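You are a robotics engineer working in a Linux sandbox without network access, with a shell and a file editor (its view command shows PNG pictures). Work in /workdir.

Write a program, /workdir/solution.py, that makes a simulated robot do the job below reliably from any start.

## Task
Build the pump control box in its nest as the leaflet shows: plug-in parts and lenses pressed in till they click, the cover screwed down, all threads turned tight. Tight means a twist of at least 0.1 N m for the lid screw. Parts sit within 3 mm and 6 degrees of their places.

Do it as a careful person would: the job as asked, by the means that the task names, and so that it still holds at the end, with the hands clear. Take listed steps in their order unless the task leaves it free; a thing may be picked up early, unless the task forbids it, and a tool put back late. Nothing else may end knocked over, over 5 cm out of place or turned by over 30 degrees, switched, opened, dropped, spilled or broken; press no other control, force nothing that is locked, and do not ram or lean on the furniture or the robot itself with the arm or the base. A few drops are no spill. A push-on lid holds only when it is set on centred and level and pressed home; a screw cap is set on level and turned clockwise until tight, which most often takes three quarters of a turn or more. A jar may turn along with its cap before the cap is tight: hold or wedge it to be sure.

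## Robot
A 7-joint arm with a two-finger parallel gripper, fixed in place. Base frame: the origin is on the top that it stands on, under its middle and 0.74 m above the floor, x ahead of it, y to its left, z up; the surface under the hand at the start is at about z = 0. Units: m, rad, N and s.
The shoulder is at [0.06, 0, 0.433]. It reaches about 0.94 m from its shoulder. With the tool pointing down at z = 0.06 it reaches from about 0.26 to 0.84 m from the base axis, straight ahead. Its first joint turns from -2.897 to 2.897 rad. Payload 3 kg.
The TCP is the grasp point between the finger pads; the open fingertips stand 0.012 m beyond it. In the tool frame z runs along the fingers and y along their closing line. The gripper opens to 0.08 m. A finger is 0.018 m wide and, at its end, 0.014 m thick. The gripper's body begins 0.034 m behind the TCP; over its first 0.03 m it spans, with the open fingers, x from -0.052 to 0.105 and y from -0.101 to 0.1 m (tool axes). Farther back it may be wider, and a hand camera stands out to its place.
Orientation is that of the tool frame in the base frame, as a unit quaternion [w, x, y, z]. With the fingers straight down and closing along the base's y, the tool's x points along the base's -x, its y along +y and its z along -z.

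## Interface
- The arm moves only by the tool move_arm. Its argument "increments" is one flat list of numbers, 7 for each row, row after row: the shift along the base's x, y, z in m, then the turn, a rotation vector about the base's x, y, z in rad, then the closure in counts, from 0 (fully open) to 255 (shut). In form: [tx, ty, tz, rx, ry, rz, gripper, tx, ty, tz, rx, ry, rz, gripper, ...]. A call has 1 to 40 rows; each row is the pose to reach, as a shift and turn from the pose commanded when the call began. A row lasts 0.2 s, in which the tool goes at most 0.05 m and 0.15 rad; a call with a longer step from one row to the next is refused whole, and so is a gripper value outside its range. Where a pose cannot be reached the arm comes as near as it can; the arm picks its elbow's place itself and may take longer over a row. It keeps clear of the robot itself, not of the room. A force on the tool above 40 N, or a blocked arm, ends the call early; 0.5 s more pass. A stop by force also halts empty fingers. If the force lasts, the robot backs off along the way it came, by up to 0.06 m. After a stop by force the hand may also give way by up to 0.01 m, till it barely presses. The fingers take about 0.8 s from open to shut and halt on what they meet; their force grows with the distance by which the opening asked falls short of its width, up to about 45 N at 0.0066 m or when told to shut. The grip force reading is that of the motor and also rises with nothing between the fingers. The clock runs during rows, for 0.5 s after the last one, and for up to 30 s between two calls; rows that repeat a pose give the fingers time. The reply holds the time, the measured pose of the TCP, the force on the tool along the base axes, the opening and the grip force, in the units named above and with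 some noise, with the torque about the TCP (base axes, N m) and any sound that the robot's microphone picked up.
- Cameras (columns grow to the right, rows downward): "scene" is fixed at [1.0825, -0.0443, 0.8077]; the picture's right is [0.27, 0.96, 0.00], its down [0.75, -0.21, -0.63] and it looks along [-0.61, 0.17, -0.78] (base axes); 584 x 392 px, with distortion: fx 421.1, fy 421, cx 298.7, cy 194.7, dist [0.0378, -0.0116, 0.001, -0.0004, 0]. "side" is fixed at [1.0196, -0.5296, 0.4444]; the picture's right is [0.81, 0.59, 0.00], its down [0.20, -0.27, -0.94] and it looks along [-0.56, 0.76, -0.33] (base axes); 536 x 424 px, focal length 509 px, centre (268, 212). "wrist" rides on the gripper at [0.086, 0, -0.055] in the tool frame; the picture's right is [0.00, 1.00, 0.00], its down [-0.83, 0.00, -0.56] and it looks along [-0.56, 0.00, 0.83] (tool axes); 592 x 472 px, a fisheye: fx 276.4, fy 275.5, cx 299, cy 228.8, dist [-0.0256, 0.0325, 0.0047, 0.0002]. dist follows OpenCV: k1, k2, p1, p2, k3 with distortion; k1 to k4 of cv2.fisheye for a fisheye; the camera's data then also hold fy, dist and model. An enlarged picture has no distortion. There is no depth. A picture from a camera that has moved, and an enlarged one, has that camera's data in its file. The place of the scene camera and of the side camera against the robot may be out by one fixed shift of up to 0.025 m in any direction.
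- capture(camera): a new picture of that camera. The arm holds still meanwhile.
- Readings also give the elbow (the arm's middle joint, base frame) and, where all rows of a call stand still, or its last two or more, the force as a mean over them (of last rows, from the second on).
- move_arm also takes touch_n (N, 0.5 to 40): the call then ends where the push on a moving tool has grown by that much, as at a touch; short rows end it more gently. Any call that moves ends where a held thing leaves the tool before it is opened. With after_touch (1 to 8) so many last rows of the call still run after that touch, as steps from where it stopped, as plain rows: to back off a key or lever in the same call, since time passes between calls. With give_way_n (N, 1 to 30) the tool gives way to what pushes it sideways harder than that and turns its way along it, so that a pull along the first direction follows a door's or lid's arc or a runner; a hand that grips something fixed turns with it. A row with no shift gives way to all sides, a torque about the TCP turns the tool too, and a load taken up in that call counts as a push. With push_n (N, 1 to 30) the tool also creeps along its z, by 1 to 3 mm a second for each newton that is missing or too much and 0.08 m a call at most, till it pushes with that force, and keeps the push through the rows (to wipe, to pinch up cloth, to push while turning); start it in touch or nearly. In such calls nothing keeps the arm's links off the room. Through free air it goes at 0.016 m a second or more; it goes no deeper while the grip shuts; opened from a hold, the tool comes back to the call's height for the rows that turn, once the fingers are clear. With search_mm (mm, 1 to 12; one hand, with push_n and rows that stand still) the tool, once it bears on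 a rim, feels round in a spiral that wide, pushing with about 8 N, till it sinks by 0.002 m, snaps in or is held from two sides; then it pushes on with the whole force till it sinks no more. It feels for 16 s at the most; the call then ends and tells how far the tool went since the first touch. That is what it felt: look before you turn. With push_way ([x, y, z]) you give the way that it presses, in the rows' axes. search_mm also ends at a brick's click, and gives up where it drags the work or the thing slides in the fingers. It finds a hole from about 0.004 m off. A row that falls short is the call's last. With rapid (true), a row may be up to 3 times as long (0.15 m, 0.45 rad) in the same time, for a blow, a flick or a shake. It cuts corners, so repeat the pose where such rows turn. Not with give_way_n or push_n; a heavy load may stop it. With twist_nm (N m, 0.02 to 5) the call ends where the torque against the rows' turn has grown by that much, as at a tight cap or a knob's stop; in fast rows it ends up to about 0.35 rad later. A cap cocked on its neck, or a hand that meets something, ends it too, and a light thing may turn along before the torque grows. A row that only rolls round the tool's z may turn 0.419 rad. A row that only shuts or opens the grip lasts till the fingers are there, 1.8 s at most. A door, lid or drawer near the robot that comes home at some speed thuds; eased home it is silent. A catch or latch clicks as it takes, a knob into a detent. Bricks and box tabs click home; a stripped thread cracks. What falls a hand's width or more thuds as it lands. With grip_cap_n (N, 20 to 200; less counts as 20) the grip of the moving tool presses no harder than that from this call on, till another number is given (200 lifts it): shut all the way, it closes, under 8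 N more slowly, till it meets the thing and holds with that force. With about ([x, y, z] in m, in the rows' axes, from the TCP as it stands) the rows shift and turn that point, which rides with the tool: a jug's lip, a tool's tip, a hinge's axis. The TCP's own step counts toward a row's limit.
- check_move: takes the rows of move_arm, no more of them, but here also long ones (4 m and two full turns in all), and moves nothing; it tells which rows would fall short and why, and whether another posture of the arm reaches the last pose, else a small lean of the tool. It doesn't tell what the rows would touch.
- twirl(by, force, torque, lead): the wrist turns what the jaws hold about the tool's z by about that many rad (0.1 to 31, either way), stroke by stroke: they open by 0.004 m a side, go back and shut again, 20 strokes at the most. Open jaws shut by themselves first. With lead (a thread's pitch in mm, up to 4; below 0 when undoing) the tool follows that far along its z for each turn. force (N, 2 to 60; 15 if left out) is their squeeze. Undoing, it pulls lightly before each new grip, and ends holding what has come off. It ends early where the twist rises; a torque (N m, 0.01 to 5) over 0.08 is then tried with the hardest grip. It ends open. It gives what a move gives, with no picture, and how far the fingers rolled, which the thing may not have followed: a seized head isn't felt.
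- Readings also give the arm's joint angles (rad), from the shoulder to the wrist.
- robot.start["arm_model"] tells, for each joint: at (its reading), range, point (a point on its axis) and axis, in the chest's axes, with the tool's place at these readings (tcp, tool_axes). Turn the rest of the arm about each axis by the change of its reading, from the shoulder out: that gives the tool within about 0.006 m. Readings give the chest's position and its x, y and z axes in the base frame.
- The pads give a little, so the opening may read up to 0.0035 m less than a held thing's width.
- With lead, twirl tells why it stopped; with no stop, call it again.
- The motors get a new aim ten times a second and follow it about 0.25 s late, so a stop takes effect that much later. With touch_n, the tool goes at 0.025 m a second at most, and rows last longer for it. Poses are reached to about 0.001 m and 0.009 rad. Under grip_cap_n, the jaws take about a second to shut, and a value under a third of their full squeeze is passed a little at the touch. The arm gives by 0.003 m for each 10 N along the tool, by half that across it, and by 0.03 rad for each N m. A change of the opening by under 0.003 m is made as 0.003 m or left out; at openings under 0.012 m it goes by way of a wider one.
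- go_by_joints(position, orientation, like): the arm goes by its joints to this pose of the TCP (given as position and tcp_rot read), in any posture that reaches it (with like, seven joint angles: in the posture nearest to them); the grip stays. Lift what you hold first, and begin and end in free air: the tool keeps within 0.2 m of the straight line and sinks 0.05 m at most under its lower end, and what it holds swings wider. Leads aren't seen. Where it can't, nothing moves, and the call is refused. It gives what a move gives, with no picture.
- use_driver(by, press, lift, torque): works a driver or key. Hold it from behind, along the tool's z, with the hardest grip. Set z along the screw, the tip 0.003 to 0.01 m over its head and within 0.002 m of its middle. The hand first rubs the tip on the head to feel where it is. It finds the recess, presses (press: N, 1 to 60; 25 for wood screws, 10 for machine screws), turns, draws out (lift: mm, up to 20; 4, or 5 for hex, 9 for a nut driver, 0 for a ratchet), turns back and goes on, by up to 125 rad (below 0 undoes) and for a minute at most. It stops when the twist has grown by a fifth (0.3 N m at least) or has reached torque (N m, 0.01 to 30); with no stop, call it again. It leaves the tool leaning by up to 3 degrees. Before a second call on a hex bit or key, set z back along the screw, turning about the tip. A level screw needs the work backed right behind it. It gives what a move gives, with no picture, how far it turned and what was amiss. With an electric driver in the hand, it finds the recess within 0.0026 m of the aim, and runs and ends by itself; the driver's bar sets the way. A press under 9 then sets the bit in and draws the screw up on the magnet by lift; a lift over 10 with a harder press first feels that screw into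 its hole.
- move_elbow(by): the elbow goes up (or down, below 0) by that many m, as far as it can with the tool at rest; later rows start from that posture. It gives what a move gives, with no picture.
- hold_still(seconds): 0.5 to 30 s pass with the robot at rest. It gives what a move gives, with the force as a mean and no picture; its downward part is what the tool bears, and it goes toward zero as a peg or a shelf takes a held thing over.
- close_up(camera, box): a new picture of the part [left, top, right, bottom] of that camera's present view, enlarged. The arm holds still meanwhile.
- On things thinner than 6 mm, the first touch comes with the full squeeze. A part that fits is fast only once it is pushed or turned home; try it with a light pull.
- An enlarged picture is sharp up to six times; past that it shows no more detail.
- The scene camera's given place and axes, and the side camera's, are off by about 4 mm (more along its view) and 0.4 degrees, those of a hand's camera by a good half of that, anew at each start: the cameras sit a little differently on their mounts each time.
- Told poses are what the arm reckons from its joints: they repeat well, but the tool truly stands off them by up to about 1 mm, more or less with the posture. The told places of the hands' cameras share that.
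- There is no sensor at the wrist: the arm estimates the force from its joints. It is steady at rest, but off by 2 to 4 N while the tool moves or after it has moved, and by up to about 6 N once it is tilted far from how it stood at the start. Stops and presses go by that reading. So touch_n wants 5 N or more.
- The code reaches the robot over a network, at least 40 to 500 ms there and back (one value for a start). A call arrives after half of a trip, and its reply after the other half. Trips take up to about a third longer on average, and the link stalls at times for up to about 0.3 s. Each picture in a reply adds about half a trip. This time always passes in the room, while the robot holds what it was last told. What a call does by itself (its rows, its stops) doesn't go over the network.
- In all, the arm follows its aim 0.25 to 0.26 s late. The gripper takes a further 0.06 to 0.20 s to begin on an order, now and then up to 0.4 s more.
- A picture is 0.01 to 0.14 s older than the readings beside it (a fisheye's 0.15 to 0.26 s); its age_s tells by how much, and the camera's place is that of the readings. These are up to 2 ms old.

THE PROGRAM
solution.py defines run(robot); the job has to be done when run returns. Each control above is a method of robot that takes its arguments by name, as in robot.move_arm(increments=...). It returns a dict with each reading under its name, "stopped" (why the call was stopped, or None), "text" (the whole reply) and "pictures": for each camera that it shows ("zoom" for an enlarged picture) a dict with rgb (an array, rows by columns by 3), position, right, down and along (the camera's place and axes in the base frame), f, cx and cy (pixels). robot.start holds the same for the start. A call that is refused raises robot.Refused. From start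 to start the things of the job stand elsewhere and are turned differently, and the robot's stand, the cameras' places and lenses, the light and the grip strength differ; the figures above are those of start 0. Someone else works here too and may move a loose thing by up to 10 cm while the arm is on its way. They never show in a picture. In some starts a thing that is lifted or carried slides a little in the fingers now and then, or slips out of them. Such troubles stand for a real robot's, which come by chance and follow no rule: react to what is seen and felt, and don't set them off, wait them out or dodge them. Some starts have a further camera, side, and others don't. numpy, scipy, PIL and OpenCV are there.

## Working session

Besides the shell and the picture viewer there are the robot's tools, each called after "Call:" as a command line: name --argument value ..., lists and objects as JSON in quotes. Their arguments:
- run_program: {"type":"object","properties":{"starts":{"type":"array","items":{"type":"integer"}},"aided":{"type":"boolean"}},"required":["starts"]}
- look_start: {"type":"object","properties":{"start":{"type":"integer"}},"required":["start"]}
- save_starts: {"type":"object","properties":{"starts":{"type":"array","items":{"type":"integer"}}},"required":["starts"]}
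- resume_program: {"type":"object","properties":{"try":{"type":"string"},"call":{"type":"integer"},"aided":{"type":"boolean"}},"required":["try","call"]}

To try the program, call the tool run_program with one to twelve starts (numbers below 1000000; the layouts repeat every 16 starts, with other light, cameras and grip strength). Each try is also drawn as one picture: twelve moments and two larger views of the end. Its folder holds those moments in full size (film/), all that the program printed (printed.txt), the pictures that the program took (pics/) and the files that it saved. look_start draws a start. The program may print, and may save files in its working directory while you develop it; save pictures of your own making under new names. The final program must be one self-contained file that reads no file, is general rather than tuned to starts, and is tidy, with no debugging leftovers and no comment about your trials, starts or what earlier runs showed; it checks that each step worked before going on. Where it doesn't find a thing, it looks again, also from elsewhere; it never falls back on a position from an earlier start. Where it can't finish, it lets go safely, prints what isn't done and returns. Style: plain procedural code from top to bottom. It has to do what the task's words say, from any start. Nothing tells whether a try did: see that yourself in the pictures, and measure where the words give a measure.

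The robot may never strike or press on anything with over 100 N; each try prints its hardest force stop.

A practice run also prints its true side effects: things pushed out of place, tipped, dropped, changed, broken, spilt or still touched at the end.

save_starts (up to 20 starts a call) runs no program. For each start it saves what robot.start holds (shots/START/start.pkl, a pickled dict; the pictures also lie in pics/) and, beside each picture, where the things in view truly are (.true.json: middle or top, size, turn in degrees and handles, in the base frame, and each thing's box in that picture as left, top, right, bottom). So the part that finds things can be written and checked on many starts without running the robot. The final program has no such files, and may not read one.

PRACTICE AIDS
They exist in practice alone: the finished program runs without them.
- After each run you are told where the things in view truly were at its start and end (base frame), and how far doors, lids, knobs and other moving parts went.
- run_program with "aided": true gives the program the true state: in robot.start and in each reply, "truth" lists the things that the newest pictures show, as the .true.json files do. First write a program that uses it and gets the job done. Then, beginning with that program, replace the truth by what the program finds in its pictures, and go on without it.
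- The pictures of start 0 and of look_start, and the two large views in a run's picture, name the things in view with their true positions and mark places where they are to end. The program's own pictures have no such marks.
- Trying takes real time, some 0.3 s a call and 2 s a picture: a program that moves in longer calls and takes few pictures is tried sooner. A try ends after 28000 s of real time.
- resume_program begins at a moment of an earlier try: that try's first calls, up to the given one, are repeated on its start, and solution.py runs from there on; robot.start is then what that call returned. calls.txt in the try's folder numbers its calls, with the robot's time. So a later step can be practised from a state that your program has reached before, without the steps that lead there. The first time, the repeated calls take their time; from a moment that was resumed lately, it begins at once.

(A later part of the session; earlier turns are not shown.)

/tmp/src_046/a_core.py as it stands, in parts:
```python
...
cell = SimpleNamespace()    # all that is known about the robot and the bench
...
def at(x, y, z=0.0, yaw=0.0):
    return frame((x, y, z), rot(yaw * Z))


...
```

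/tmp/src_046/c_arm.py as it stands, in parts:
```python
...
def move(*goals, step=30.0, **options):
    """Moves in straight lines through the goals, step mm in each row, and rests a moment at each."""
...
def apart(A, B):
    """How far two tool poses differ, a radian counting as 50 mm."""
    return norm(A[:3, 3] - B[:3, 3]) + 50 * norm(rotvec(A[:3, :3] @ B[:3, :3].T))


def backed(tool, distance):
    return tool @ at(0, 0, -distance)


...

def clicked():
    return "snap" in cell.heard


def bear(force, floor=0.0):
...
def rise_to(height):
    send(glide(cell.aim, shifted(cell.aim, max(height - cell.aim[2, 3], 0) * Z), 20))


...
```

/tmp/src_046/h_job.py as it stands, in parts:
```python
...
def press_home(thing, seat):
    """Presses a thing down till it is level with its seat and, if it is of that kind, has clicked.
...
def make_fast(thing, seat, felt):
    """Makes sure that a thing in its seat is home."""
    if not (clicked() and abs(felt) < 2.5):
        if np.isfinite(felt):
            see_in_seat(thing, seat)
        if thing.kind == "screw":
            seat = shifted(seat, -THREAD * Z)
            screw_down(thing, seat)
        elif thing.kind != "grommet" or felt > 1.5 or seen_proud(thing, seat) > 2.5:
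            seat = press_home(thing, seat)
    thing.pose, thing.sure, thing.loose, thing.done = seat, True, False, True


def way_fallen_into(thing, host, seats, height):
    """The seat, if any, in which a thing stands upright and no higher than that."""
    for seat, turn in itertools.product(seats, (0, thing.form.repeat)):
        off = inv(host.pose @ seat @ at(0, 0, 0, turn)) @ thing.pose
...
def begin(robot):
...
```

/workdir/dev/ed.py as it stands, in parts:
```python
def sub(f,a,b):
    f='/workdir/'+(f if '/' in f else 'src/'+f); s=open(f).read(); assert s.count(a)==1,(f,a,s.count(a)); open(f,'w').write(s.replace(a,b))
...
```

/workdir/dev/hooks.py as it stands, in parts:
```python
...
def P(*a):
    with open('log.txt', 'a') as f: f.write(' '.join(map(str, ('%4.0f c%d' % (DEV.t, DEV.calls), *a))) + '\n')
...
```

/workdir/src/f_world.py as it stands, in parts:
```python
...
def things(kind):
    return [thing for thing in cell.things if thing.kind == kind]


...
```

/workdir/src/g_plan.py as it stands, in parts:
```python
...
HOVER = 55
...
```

View /workdir/pics/m.png

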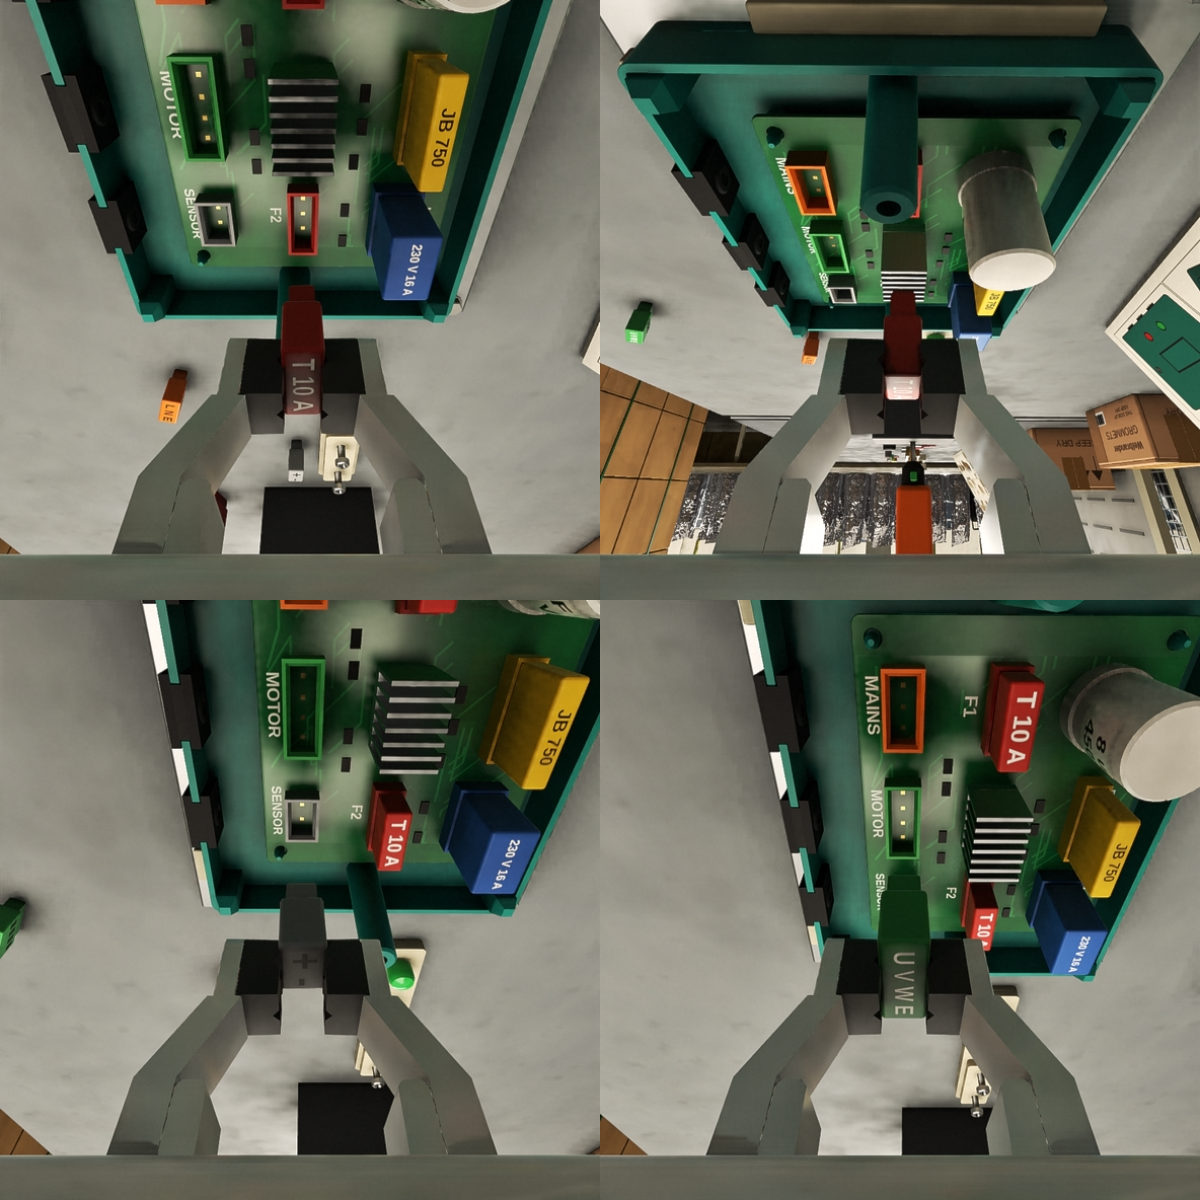

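```bash
cd /workdir && cat src/f_world.py; cat dev/res.py; cat dev/mk.sh; cat dev/hooks.py | head -150
```

```text
# ---------------------------------------------------------------- what lies where

KINDS = ["cover", "base", "leaflet", "board", "driver", "strip", "relay", "module", "motor plug", "mains plug",
         "fuse", "fuse", "grommet", "grommet", "grommet", "capacitor", "sensor plug",
         "green lens", "red lens", "screw", "screw"]
LATTICE, FINE_LATTICE = (np.array(list(itertools.product(np.linspace(-1, 1, n), repeat=3))) for n in (5, 13))


def new_thing(number, kind):
    """sure: it was last seen at its pose; doubt: how poor that look was; loose: it stands free;
    fallen: it may lie anyhow; done: it is built in; stood: the poses on the bench that it has had or was to have;
    spoilt: the tool poses from which taking it went wrong; seats: the poses that it has if it drops back or into a free seat;
    voids: the places where it was felt for in vain."""
    return SimpleNamespace(number=number, kind=kind, form=SHAPES[kind], pose=None, doubt=np.inf, sure=False,
                           loose=kind not in ("base", "strip", "driver", "leaflet"), fallen=False, done=False,
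                           stood=[], spoilt=[], seats=[], voids=[])


def things(kind):
    return [thing for thing in cell.things if thing.kind == kind]


def is_small(thing):
    return thing.form.radius < 50


def middle_of(thing):
    return apply(thing.pose, thing.form.middle)


def lose(thing):
    thing.sure, thing.fallen = False, True


def posture(pose):
    """0 for a thing that stands upright, 1 for one that lies, 2 for one on its head."""
    return int(round(1 - pose[2, 2]))


def lowest(thing, pose):
    return apply(pose, thing.form.skin)[:, 2].min()


def toppling(thing, pose):
    """The least turn that makes a thing rest flat, as a rotation vector."""
    up = pose[2, :3]
    rests = [np.r_[np.copysign(rest[2, :2], up[:2]) if thing.form.repeat else norm(rest[2, :2]) * unit(up[:2]), rest[2, 2]]
             for rest in thing.form.rests]
    return swing(pose[:3, :3] @ max(rests, key=lambda rest: rest @ up), Z)


def laid_flat(thing, pose, floor=0.0):
    pose = turned(apply(pose, thing.form.middle), rot(toppling(thing, pose))) @ pose
    return shifted(pose, (floor - lowest(thing, pose)) * Z)


def is_perched(thing):
    return norm(toppling(thing, thing.pose)) > 0.005


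def obstacles(*skipped):
    """The solids and poses of all that stands about."""
    fixed = [(STAND, np.eye(4)), (BACKDROP, cell.base.pose)] if cell.base.sure else [(STAND, np.eye(4))]
    return fixed + [(thing.form.solids, thing.pose) for thing in cell.things
                    if thing.pose is not None and thing not in (cell.held, *skipped)]


def screens(view, thing):
    """All that may hide a thing in a view."""
    held = [(cell.held.form.solids, view.tool @ cell.grip)] if cell.held not in (None, thing) else []
    doubted = [other for other in cell.things if not other.sure]
    return obstacles(thing, *doubted) + held


def is_sharp(view, form, place):
    """Whether a shape at that place is within a view, and large enough there to be told."""
    ray = place - view.pose[:3, 3]
    return in_sight(view, place[None])[0] and form.radius * view.f[0] / norm(ray) > 26


def on_bench(place):
    x, y, _ = apply(inv(cell.base.pose), place) if cell.base.sure else (0, 0, 0)
    return -640 < x < 560 and -290 < y < 380 and norm(place[:2]) < 1050


def note_pose(thing, pose, view):
    """Takes a measured pose over, unless a nearer or steeper look has told the same."""
    ray = apply(pose, thing.form.middle) - view.pose[:3, 3]
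    doubt = norm(ray) ** 3 / ray[2] ** 2
    if not thing.sure or doubt < 1.3 * thing.doubt or norm(pose[:3, 3] - thing.pose[:3, 3]) > max(3, doubt / 100):
        thing.pose, thing.doubt = pose, doubt
    thing.sure = True


def recheck(view, thing):
    """Measures a thing anew. Gives whether it is still there, or None if the view can't tell."""
    if not is_sharp(view, thing.form, middle_of(thing)):
        return None
    others = screens(view, thing)
    result = fit([view], thing.form, thing.pose, (4, 4, 0, 0, 0, 4), (4, 3, 2, 1, 0.6, 0.6), others)
    if result.shown < 0.5:
        return None
    if result.support < 0.6 and is_small(thing):
        place = middle_of(thing) * [1, 1, 0]
        result = match(view, thing.form, place, 10, [shifted(thing.pose, -place)], others)
    if result.support < thing.form.likeness - 0.05:
        return None if result.shown < 0.7 else False
    note_pose(thing, result.pose, view)
    return True


def unexplained(view, thing):
    """The pixels that have a thing's colour and belong to nothing that is known."""
    mask = (tint(view, thing.form.signs[0][0]) > 0.5).astype(np.uint8)
    if thing.form.colour == "grey":
        mask &= cv2.morphologyEx(view.soft[..., 1], cv2.MORPH_GRADIENT, np.ones((3, 3))) > 0.6
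    known = [(STAND, np.eye(4)), (hand_solids(view.gap), view.tool)]
    for other in cell.things:
        if other.sure:
            floor = thing.fallen and not is_small(other) and other.form.colour != thing.form.colour
            known.append((other.form.solids[int(floor):], view.tool @ cell.grip if other is cell.held else other.pose))
    for solids, T in known:
        for solid in solids:
            corners = apply(T, solid[:3] + (solid[3:6] + 2) * LATTICE)
            corners = corners[unit(corners - view.pose[:3, 3]) @ view.pose[:3, 2] > 0.15]
            if len(corners) > 2:
                cv2.fillConvexPoly(mask, cv2.convexHull(project(view, corners).astype(np.int32)), 0)
    return mask


def floor_under(view, spot, rise):
    """The place on the highest floor over which a pixel shows something, rise mm above it."""
    places = [ground(view, spot, rise) - rise * Z]
    for host in cell.things:
        if host.sure and host.kind in ("base", "board", "cover", "strip") and host is not cell.held:
            floor = host.form.solids[0]
            place = ground(view, spot, host.pose[2, 3] + floor[2] + floor[5] + rise) - rise * Z
            if (np.abs(apply(inv(host.pose), place) - floor[:3]) < floor[3:6])[:2].all():
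                places.append(place)
    return max(places, key=lambda place: place[2])


def rests_of(thing):
    """The ways in which a thing may rest. A screw does not stand on its tip."""
    return thing.form.rests[thing.kind == "screw":] if thing.fallen else thing.form.rests[:1]


def patches(view, thing):
    """The places where a view shows a patch of a thing's colour and size."""
    form = thing.form
    rise = np.mean([apply(rest, form.middle)[2] for rest in rests_of(thing)])
    scale = view.f[0] / (1.2 * (view.pose[2, 3] - rise))
    if form.radius * scale < 20:
        return []
    bridge = np.ones((int(form.gaps / 2 * scale) * 2 + 1,) * 2)
    _, _, sizes, spots = cv2.connectedComponentsWithStats(cv2.morphologyEx(unexplained(view, thing), cv2.MORPH_CLOSE, bridge))
    places = []
    for area, spot in zip(sizes[1:, cv2.CC_STAT_AREA], spots[1:]):
        place = floor_under(view, spot, rise) if thing.fallen else ground(view, spot, rise) - rise * Z
        area = area * (norm(place + rise * Z - view.pose[:3, 3]) / view.f[0]) ** 2
        if form.patch < area < 12 * form.radius ** 2 and on_bench(place) and is_sharp(view, form, place + rise * Z):
            places.append(place)
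    return places


def collides(thing, pose):
    """Whether the body of a thing at that pose would be inside something that is known to be there."""
    solid = thing.form.solids[thing.form.handle]
    points = apply(pose, solid[:3] + 0.7 * solid[3:6] * LATTICE)
    return lowest(thing, pose) < -3 or any((depth_in(other.form.solids, apply(inv(other.pose), points)) < 0).mean() > 0.05
                                           for other in cell.things if other.sure and other not in (thing, cell.held))


def shade_agrees(view, form, pose):
    """Black and grey things of a size are told apart by whether they are dark all over."""
    dark = np.percentile(sample(view, tint(view, "black"), apply(pose, form.signs[0][1])), 20) > 0.6
    return form.colour in HUES or dark == (form.colour == "black")


def seek(view, thing):
    """Looks for a thing among the patches of a view that nothing else explains."""
    form, others, found = thing.form, screens(view, thing), []
    for place in patches(view, thing):
        if thing.sure and norm(place - thing.pose[:3, 3]) > 130:
            continue
        result = match(view, form, place, 6 + form.radius * (0.8 if thing.fallen else 0.5), rests_of(thing), others)
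        signed = in_sight(view, apply(result.pose, form.signs[-1][1]), others).mean() > 0.5
        apt = not is_small(thing) or (shade_agrees(view, form, result.pose) and not collides(thing, result.pose))
        if signed and apt and result.shown > 0.5 and result.support > (0.68 if thing.sure else 0.58):
            found.append(result)
    if found:
        thing.sure = False
        note_pose(thing, max(found, key=lambda result: result.support).pose, view)
        if thing.kind == "strip":
            for part, x in zip(things("green lens") + things("red lens") + things("screw"), (0, 45, 90, 135)):
                part.pose, part.sure, part.loose = thing.pose @ at(x, 0, 4), True, False


def scan(view):
    """Checks the loose things that a view shows, and looks in it for those that are missing or have moved."""
    open_cases = []
    for thing in cell.things:
        if thing is not cell.held and (thing.loose or not thing.sure):
            there = recheck(view, thing) if thing.sure else False
            thing.sure = there is not False
            if there is False or (there is None and is_small(thing)):
                open_cases.append(thing)
    for thing in sorted(open_cases, key=lambda thing: thing.sure):
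        if thing.fallen or thing.kind not in ("green lens", "red lens", "screw"):
            seek(view, thing)


def standing_out(view, thing, place, alone):
    """How surely each pixel has a thing's colour and differs from what is usual round it.

    Where the thing is taken to lie alone, all that is longer than it is left out.
    """
    def shrunk(layer):
        return cv2.resize(layer, None, fx=zoom, fy=zoom, interpolation=cv2.INTER_AREA)

    zoom = 8 * norm(place - view.pose[:3, 3]) / (view.f[0] * thing.form.radius)
    sure = tint(view, thing.form.colour)
    if is_small(thing):
        usual = np.sqrt(cv2.resize(cv2.medianBlur(shrunk(view.rgb), 41), view.size).astype(np.float32))
        sure = sure * ramp(norm(view.soft - usual, axis=2), 0.5, 1.5).astype(np.float32)
    if alone:
        offsets = np.stack(np.meshgrid(*[np.arange(-14, 15)] * 2), -1)
        rods = [(abs(offsets @ toward(angle)[:2]) < 0.6) & (norm(offsets, axis=2) < 14.5) for angle in np.arange(12) * np.pi / 12]
        longer = np.max([cv2.morphologyEx(shrunk(sure), cv2.MORPH_OPEN, rod.astype(np.uint8)) for rod in rods], 0)
        sure = sure * ramp(cv2.resize(cv2.dilate(longer, np.ones((3, 3))), view.size), 0.7, 0.2)
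    return sure


def is_borne(thing, points, reach):
    """Whether any of the points is within reach of the bench, or of something else that a thing can lie on."""
    return min(points[:, 2].min(), room_round(points, np.zeros(len(points)), [thing, *things("leaflet")])) < reach


def lumps(views, thing, place, alone):
    """Where, near a place, several views agree on a lump of a thing's colour, the largest first."""
    step, radius = 3.0 if is_small(thing) else 8.0, thing.form.radius
    steps = step * np.arange(-34, 35)
    grid = np.stack(np.meshgrid(place[0] + steps, place[1] + steps, np.arange(2, 100, step), indexing="ij"), -1)
    signs = np.array([sample(view, standing_out(view, thing, place, alone), grid) for view in views])
    likely = signs.sum(0) > 1
    seen = np.array([in_sight(view, grid[likely], screens(view, thing)) for view in views])
    solid = np.zeros(likely.shape)
    solid[likely] = ((seen * signs[:, likely]).sum(0) / np.maximum(seen.sum(0), 2.5)) ** 4
    found = []
    for _ in range(6):
        mass = uniform_filter(solid, int(radius / step) + 1, mode="constant")
        near = norm(grid - grid.reshape(-1, 3)[mass.argmax()], axis=-1) < radius
        if step ** 3 * solid[near].sum() > 0.05 * thing.form.size.prod():
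            found.append(solid[near] @ grid[near] / solid[near].sum())
        solid[near] = 0
    return [lump for lump in found if is_borne(thing, lump[None], radius)][:3]


def at_rest(views, thing, best):
    """The pose of a fallen thing: flat on a known floor, or flat at some height, unless the pictures speak against that.

    A screw that has its head over a hole, at the right height, stands in that hole.
    """
    def flat_on(floor, slack):
        return fit(views, form, laid_flat(thing, best.pose, floor), (4, 4, slack, 0, 0, 4), (2, 1, 0.6, 0.6), screens(views[0], thing))

    form, low = thing.form, lowest(thing, best.pose)
    if thing.kind == "screw" and posture(best.pose) == 0:
        for seat in thing.seats:
            if norm(apply(seat, form.solids[0, :3]) - apply(best.pose, form.solids[0, :3])) < 3.5:
                return seat
    floors = [0.0, *(T[2, 3] + solid[2] + solid[5] for solids, T in obstacles(thing) for solid in solids
                     if T[2, 2] > 0.99 and (abs(apply(inv(T) @ best.pose, form.middle) - solid[:3]) < solid[3:6])[:2].all())]
    floor = min(floors, key=lambda floor: abs(floor - low))
    flat, borne = flat_on(low, 1), flat_on(floor, 0)
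    sunk = low < floor and posture(best.pose) == 1
    if low < 3 or (abs(floor - low) < 5 and (sunk or borne.support > flat.support - 0.07)):
        flat = borne
    return flat.pose if norm(toppling(thing, best.pose)) * form.radius < 3 or flat.support > best.support - 0.05 else best.pose


def make_out(views, thing, place):
    """Finds from several views how a fallen thing lies near a place, be it flat or perched on something."""
    def is_likely(result):
        borne = result.support > 0.75 or is_borne(thing, apply(result.pose, form.skin), 4)
        voids = sum(norm(apply(result.pose, form.middle) - spot) < 8 for spot in thing.voids)
        return borne and result.support > min(form.likeness + 0.08 * voids, 0.72) and result.shown > 0.35 and not collides(thing, result.pose)

    def likely_near(poses):
        return list(filter(is_likely, (fit(views, form, pose, (4,) * 6, (3, 2, 1, 0.6, 0.6), others) for pose in poses)))

    form, others = thing.form, screens(views[0], thing)
    seeds = [lumps(views, thing, place, alone) for alone in (False, True)] + [[place + 30 * Z] * (not is_small(thing))]
    seeds = [middle_of(thing)] * thing.sure + [seed for rank in range(3) for some in seeds for seed in some[rank:rank + 1]]
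    found = likely_near([thing.pose, *thing.seats])
    for number, seed in enumerate(seeds):
        if all(norm(seed - tried) > 0.3 * form.radius for tried in seeds[:number]):
            found += filter(is_likely, match_in_space(views, form, seed, others))
        if any(result.support > 0.72 and result.shown > 0.6 for result in found):
            break
    if found and thing.kind == "screw":
        pose = max(found, key=merit).pose
        head = apply(pose, form.solids[0, :3])
        found += likely_near(turned(head, rot(turn * Z)) @ pose for turn in np.arange(1, 24) * np.pi / 12)
    thing.sure = bool(found)
    if found:
        thing.pose, thing.doubt = at_rest(views, thing, max(found, key=merit)), 100
# usage: res.py run call  -> solution.py that resumes there
import sys,glob,pickle,base64,os,zlib
a,_,b=sys.argv[1].partition('_'); n=int(sys.argv[2]); d=sorted(glob.glob(f'/workdir/runs/{int(a):03d}_start'+(b or '*')))[0]
if os.path.exists(f'{d}/s{n:03d}.pkl'): st=pickle.load(open(f'{d}/s{n:03d}.pkl','rb'))
else:
    st=pickle.load(open(max(f for f in glob.glob(f'{d}/v???.pkl') if int(f[-7:-4])<=n),'rb'))[1]; st['aim']=None
lens=st.get('lens') or pickle.load(open(f'{d}/v000.pkl','rb'))[0]; st['lens']=lens
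open('/tmp/extra.py','w').write(f'''
import base64, zlib
ST = pickle.loads(zlib.decompress(base64.b64decode({base64.b64encode(zlib.compress(pickle.dumps(st)))!r})))
def begin(robot):
    cell.robot, cell.heard = robot, ""
    DEV.calls = {n}; note(robot.start); cell.aim = cell.tool
    for k, x in ST.items():
        if k not in ('things', 'held', 'tool', 'gap') and x is not None: setattr(cell, k, x)
    cell.lens = SimpleNamespace(**ST['lens']); cell.held = None
    cell.things = [SimpleNamespace(**{{**vars(new_thing(t['number'], t['kind'])), **t}}) for t in ST['things']]; cell.base = things('base')[0]
    cell.held = None if ST['held'] is None else cell.things[ST['held']]
def survey(): pass
_steps = leaflet_steps
def leaflet_steps():
    return [(k, h, [s for s in seats if not any(t.done and norm((t.pose - h.pose @ s)[:3, 3]) < 10 for t in things(k))]) for k, h, seats in _steps()]
_state = state
def state(): return dict(_state(), lens=ST['lens'])
''' + (open(sys.argv[3]).read() if len(sys.argv)>3 else ''))
os.system('sh /workdir/dev/mk.sh /tmp/extra.py'); print(os.path.basename(d))
cd /workdir; cat src/*.py > /tmp/sol.py
if [ "$1" != final ]; then cat dev/hooks.py >> /tmp/sol.py; [ -n "$1" ] && cat "$1" >> /tmp/sol.py; fi
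cp /tmp/sol.py solution.py; python3 -m py_compile solution.py && wc -l solution.py


# ================================================================ development hooks
import pickle, time, sys, traceback, os
np.set_printoptions(precision=1, suppress=True, linewidth=200)
DEV = SimpleNamespace(n=0, t=0, calls=0, fits=[], t0=time.time())
def P(*a):
    with open('log.txt', 'a') as f: f.write(' '.join(map(str, ('%4.0f c%d' % (DEV.t, DEV.calls), *a))) + '\n')
def xyy(T): return np.array([*T[:3, 3], np.degrees(heading(T[:3, 0]))])
def six(T): return np.r_[T[:3, 3], np.degrees(rotvec(T[:3, :3]))]
_note = note
def note(r):
    DEV.t = r.get('t', DEV.t); DEV.calls += 1
    _note(r)
    if r.get('truth') and r.get('pictures'): DEV.truth = r['truth']
    with open('trace.txt', 'a') as f:
        who = [x.name for x in traceback.extract_stack()[-6:-1] if x.name not in ('g', 'send', '<module>')][-2:]
        lean = wrist_roll(cell.tool) if hasattr(cell, 'shoulder') else (0, np.zeros(3))
        f.write('c%d %.1f %s %s roll %.2f lean %s gap %.1f F %s q %s %s\n' % (DEV.calls, DEV.t, '/'.join(who), cell.tool[:3, 3], lean[0], np.degrees(lean[1][:2]), cell.gap, cell.force,
                np.round(r.get('joint angles', []), 2).tolist(), ' '.join(l for l in str(r.get('text')).split('\n') if 'short' in l or 'reach' in l)[:300]))
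    if 'fingers rolled' in r: P('   twirl', r['fingers rolled'], r.get('strokes'), cell.tool[:3, 3], cell.force)
    if r.get('stopped') or r.get('heard'): P('   >>', str(r.get('stopped'))[:150], r.get('heard') or '', cell.tool[:3, 3], 'gap %.1f' % cell.gap, cell.force)
    return r
def state():
    ix = lambda t: None if t is None else t.number
    return dict(things=[{k: v for k, v in vars(t).items() if k != 'form'} for t in getattr(cell, 'things', [])], held=ix(cell.held),
                **{k: getattr(cell, k, None) for k in ('shoulder', 'eye', 'grey', 'grip', 'width', 'opening', 'aim', 'mount', 'tool', 'gap')})
_view_of = view_of
def view_of(p):
    v = _view_of(p); DEV.n += 1; v.n = DEV.calls - 1
    cv2.imwrite('v%03d.png' % v.n, v.rgb[:, :, ::-1])
    pickle.dump(({k: x for k, x in vars(v).items() if k not in ('soft', 'tints', 'rgb')}, state()), open('v%03d.pkl' % v.n, 'wb'))
    return v
def wrapf(name, show):
    f = globals()[name]
    def g(*a, **k):
        t = time.process_time(); r = f(*a, **k); s = show(r, *a, **k)
        if s is not None: P(name, s, '(%.1fs)' % (time.process_time() - t) if time.process_time() - t > 1.5 else '')
        return r
    globals()[name] = g
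_fit = fit
def fit(views, form, pose, *a, **k):
    r = _fit(views, form, pose, *a, **k)
    who = sys._getframe(1); who = who.f_back if who.f_code.co_name == '<genexpr>' else who
    DEV.fits.append(r.support); DEV.best = max(DEV.fits[-3:])
    if who.f_code.co_name not in ('match', 'recheck', 'measure', 'see_in_seat', 'match_in_space', 'make_out', '<listcomp>'):
        P('   fit', who.f_code.co_name, [n for n in SHAPES if SHAPES[n] is form][0], 'v%d' % views[0].n, '%.2f/%.2f' % (r.support, r.shown), six(inv(pose) @ r.pose))
    return r
_scan = scan
def scan(v):
    t = time.process_time(); old = {x.number: (x.sure, x.pose) for x in cell.things}; _scan(v); o = []
    for x in cell.things:
        s, p = old[x.number]
        if s and not x.sure: o.append('LOST ' + x.kind)
        elif x.sure and (not s or norm((p - x.pose)[:3, 3]) > 3): o.append(('MOVED ' if s else '') + x.kind + str(xyy(x.pose).round().astype(int)) + ('' if posture(x.pose) == 0 or x.kind == 'leaflet' else ' P%d' % posture(x.pose)))
    if o or time.process_time() - t > 3: P('scan v%d' % v.n, '; '.join(o), '(%.1fs)' % (time.process_time() - t))
wrapf('calibrate', lambda r, v: f'{len(v)} base {xyy(cell.base.pose)} eye {cell.eye[:3, 3]} {np.degrees(rotvec(cell.eye[:3, :3])).round(2).tolist()} mounts {np.array([(inv(w.tool) @ w.told)[:3, 3] for w in v[:3]]).ravel()}')
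wrapf('choose_grip', lambda r, t, h, s: 'none' if r[0] is None else f'{t.kind} at {xyy(t.pose)} yaw {np.degrees(heading(-r[0].tool[:3, 0])):.0f} pitch {np.degrees(np.arcsin(r[0].tool[2, 0])):.0f} side {np.degrees(np.arcsin(r[0].tool[2, 1])):.0f} w {r[0].width:.0f} d {r[0].depth:.0f} open {r[0].opening:.0f} askew {r[0].rough} final {bool(r[1].host)} short {r[1].short} P{posture(t.pose)}>{posture(r[1].place)}')
wrapf('press', lambda r, f, **k: f'{f} {cell.tool[:3, 3]} F {cell.force}' if f > 4 else None)
_bear = bear
def bear(f, *a):
    n = DEV.calls; _bear(f, *a)
    if f > 6: P('bear', f, DEV.calls - n, cell.tool[:3, 3], 'F', cell.force)
wrapf('feel_in', lambda r, t, w: f'{r} proud {standing_proud(w):.1f}')
wrapf('take', lambda r, *a: f'gap {cell.gap:.1f}')
wrapf('press_with_fingertips', lambda r, *a: '%.1f' % r)
wrapf('see_in_seat', lambda r, t, s: f'v{DEV.calls - 1} {DEV.best:.2f} {six(inv(s) @ t.pose)}')
def truth_of(t):
    names = {'grommet': 'cable grommet', 'board': 'control board', 'cover': 'control box cover', 'fuse': 'fuse carrier', 'relay': 'motor relay', 'module': 'program module', 'capacitor': 'plug-in capacitor', 'green lens': 'green lamp lens', 'red lens': 'red lamp lens', 'screw': 'lid screw'}
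    return [np.round(1000 * np.array(x.get('centre', x.get('top'))), 1).tolist() for x in DEV.truth if x['name'] == names.get(t.kind, t.kind)]
DEV.truth = []
_make_out = make_out
def make_out(vs, t, p):
    pickle.dump((state(), [v.n for v in vs], t.number, p, truth_of(t)), open('m%03d.pkl' % (DEV.calls - 1), 'wb'))
    t0 = time.process_time(); _make_out(vs, t, p)
    s = _fit(vs, t.form, t.pose, (0.01,) * 6, (0.6,), screens(vs[0], t)) if t.sure else None
    P('make_out', t.kind, [v.n for v in vs], 'at', p.round(), *((middle_of(t), 'P%d tilt %.0f' % (posture(t.pose), np.degrees(norm(toppling(t, t.pose)))), '%.2f/%.2f' % (s.support, s.shown)) if t.sure else ('NONE',)), 'true', truth_of(t), '(%.0fs)' % (time.process_time() - t0))
wrapf('nudge_free', lambda r, t: f'{xyy(t.pose)}')
_check_grip = check_grip
def check_grip(v, t):
    g = cell.grip; DEV.fits = []; _check_grip(v, t); P('check_grip v%d kept %.2f slid %.2f' % (v.n, DEV.fits[0], max(DEV.fits[1:])), (cell.grip - g)[:3, 3], np.degrees(rotvec(cell.grip[:3, :3] @ g[:3, :3].T)))
_build_in = build_in
def build_in(kind, host, seat):
    pickle.dump(state(), open('s%03d.pkl' % (DEV.calls - 1), 'wb')); P('====', kind, 'real %.0f' % (time.time() - DEV.t0)); _build_in(kind, host, seat)
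_run = run
def run(robot):
    try: _run(robot)
    except Exception: traceback.print_exc(file=sys.stdout)
    P('END real %.0f' % (time.time() - DEV.t0))
    sys.stdout.write('real %.0f ' % (time.time() - DEV.t0) + ' | '.join(DEV.said)[-500:] + '\n')
DEV.said = []
def print(*a):
    DEV.said.append('c%d ' % DEV.calls + ' '.join(map(str, a))[:70]); P('PRINT', *a)
wrapf('untangle', lambda r: f'{np.round(cell.joints, 2).tolist()}')
```

```bash
cd /workdir && python - <<'E'
exec(open('/workdir/dev/ed.py').read())
sub('c_arm.py','''def clicked():
    return "snap" in cell.heard
''','''def clicked():
    """Whether one more catch holds than before. A catch snaps as it takes, and pops as it lets go."""
    return cell.heard.count("snap") > cell.heard.count("pop")
''')
sub('h_job.py','''    """Makes sure that a thing in its seat is home."""
''','''    """Makes sure that a thing in its seat is home, and its neighbours too if a catch was heard to let go."""
''')
sub('h_job.py','''            seat = press_home(thing, seat)
    thing.pose, thing.sure, thing.loose, thing.done = seat, True, False, True
''','''            seat = press_home(thing, seat)
    neighbours = [other for other in cell.things if other.done and other.form.clicks and abs((other.pose - seat)[2, 3]) < 5]
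    for other in sorted(neighbours, key=lambda other: norm((other.pose - seat)[:3, 3])):
        if "pop" in cell.heard and not clicked():
            press_home(other, other.pose)
    thing.pose, thing.sure, thing.loose, thing.done = seat, True, False, True
''')
E
cat > /tmp/x105.py <<'E'
def run(robot):
    begin(robot)
    cell.heard = "snappop"
    thing = cell.held; cell.opening = 12.8
    board = things("board")[0]
    seat = min((board.pose @ at(x, -4, 2, t) for x in (-46, 46) for t in (0, np.pi)), key=lambda s: apart(s, cell.tool @ cell.grip))
    cell.held = None; thing.pose = cell.tool @ cell.grip
    move(backed(cell.aim, 12), backed(cell.aim, HOVER), step=12)
    make_fast(thing, seat, 0.6)
    P('heard', cell.heard)
    # neighbours drill
    cell.heard = "snappop"; thing.done = False
    make_fast(thing, seat, 0.6)
    P('heard', cell.heard)
    rise_to(200)
E
python dev/res.py 46_105 312 /tmp/x105.py
```

```text
2003 solution.py
046_start105
```

Call:
resume_program --try "046_start105" --call 312

```text
start 105: the program ran to its end; ended at 891 s after 180 calls; force stops 0; side effects: none; picture: runs/047_start105/film.png
truly, at the start (base frame, m): cable grommet middle [0.268, 0.185, 0.009], turned -31.0 degrees; cable grommet middle [0.327, 0.115, 0.009], turned -20.0 degrees; cable grommet middle [0.213, 0.103, 0.009], turned -8.0 degrees; control board middle [0.201, 0.287, 0.014], turned -12.0 degrees; control box cover middle [-0.012, 0.269, 0.029], turned 7.0 degrees; mains plug middle [0.647, 0.182, 0.013], turned -17.0 degrees; motor plug middle [0.586, 0.055, 0.013], turned -30.0 degrees; sensor plug middle [0.74, 0.264, 0.013], turned -3.0 degrees; fuse carrier middle [0.721, 0.134, 0.012], turned -24.0 degrees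; fuse carrier middle [0.845, 0.185, 0.012], turned 18.0 degrees; motor relay middle [0.622, 0.231, 0.018], turned 7.0 degrees; program module middle [0.742, 0.232, 0.016], turned 1.0 degrees; plug-in capacitor middle [0.789, 0.357, 0.022], turned 6.0 degrees; green lamp lens middle [0.625, 0.3, 0.014], turned 0.0 degrees; red lamp lens middle [0.67, 0.3, 0.014], turned 0.0 degrees; lid screw middle [0.715, 0.3, 0.016], turned 0.0 degrees
truly, at the end (base frame, m): cable grommet middle [0.451, 0.191, 0.023], turned 0.0 degrees; cable grommet middle [0.405, 0.191, 0.023], turned 0.0 degrees; cable grommet middle [0.497, 0.191, 0.023], turned 180.0 degrees; control board middle [0.451, 0.274, 0.034], turned 0.0 degrees; control box cover middle [-0.012, 0.269, 0.029], turned 7.0 degrees; mains plug middle [0.647, 0.182, 0.013], turned -17.0 degrees; motor plug middle [0.586, 0.055, 0.013], turned -30.0 degrees; sensor plug middle [0.74, 0.264, 0.013], turned -3.0 degrees; fuse carrier middle [0.497, 0.27, 0.034], turned 1.0 degrees; fuse carrier middle [0.405, 0.27, 0.034], turned 0.0 degrees; motor relay middle [0.497, 0.308, 0.04], turned 0.0 degrees; program module middle [0.451, 0.31, 0.038], turned 0.0 degrees; plug-in capacitor middle [0.405, 0.306, 0.044], turned 32.0 degrees; green lamp lens middle [0.625, 0.3, 0.014], turned 0.0 degrees; red lamp lens middle [0.67, 0.3, 0.014], turned 0.0 degrees; lid screw middle [0.715, 0.3, 0.016], turned 0.0 degrees
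```

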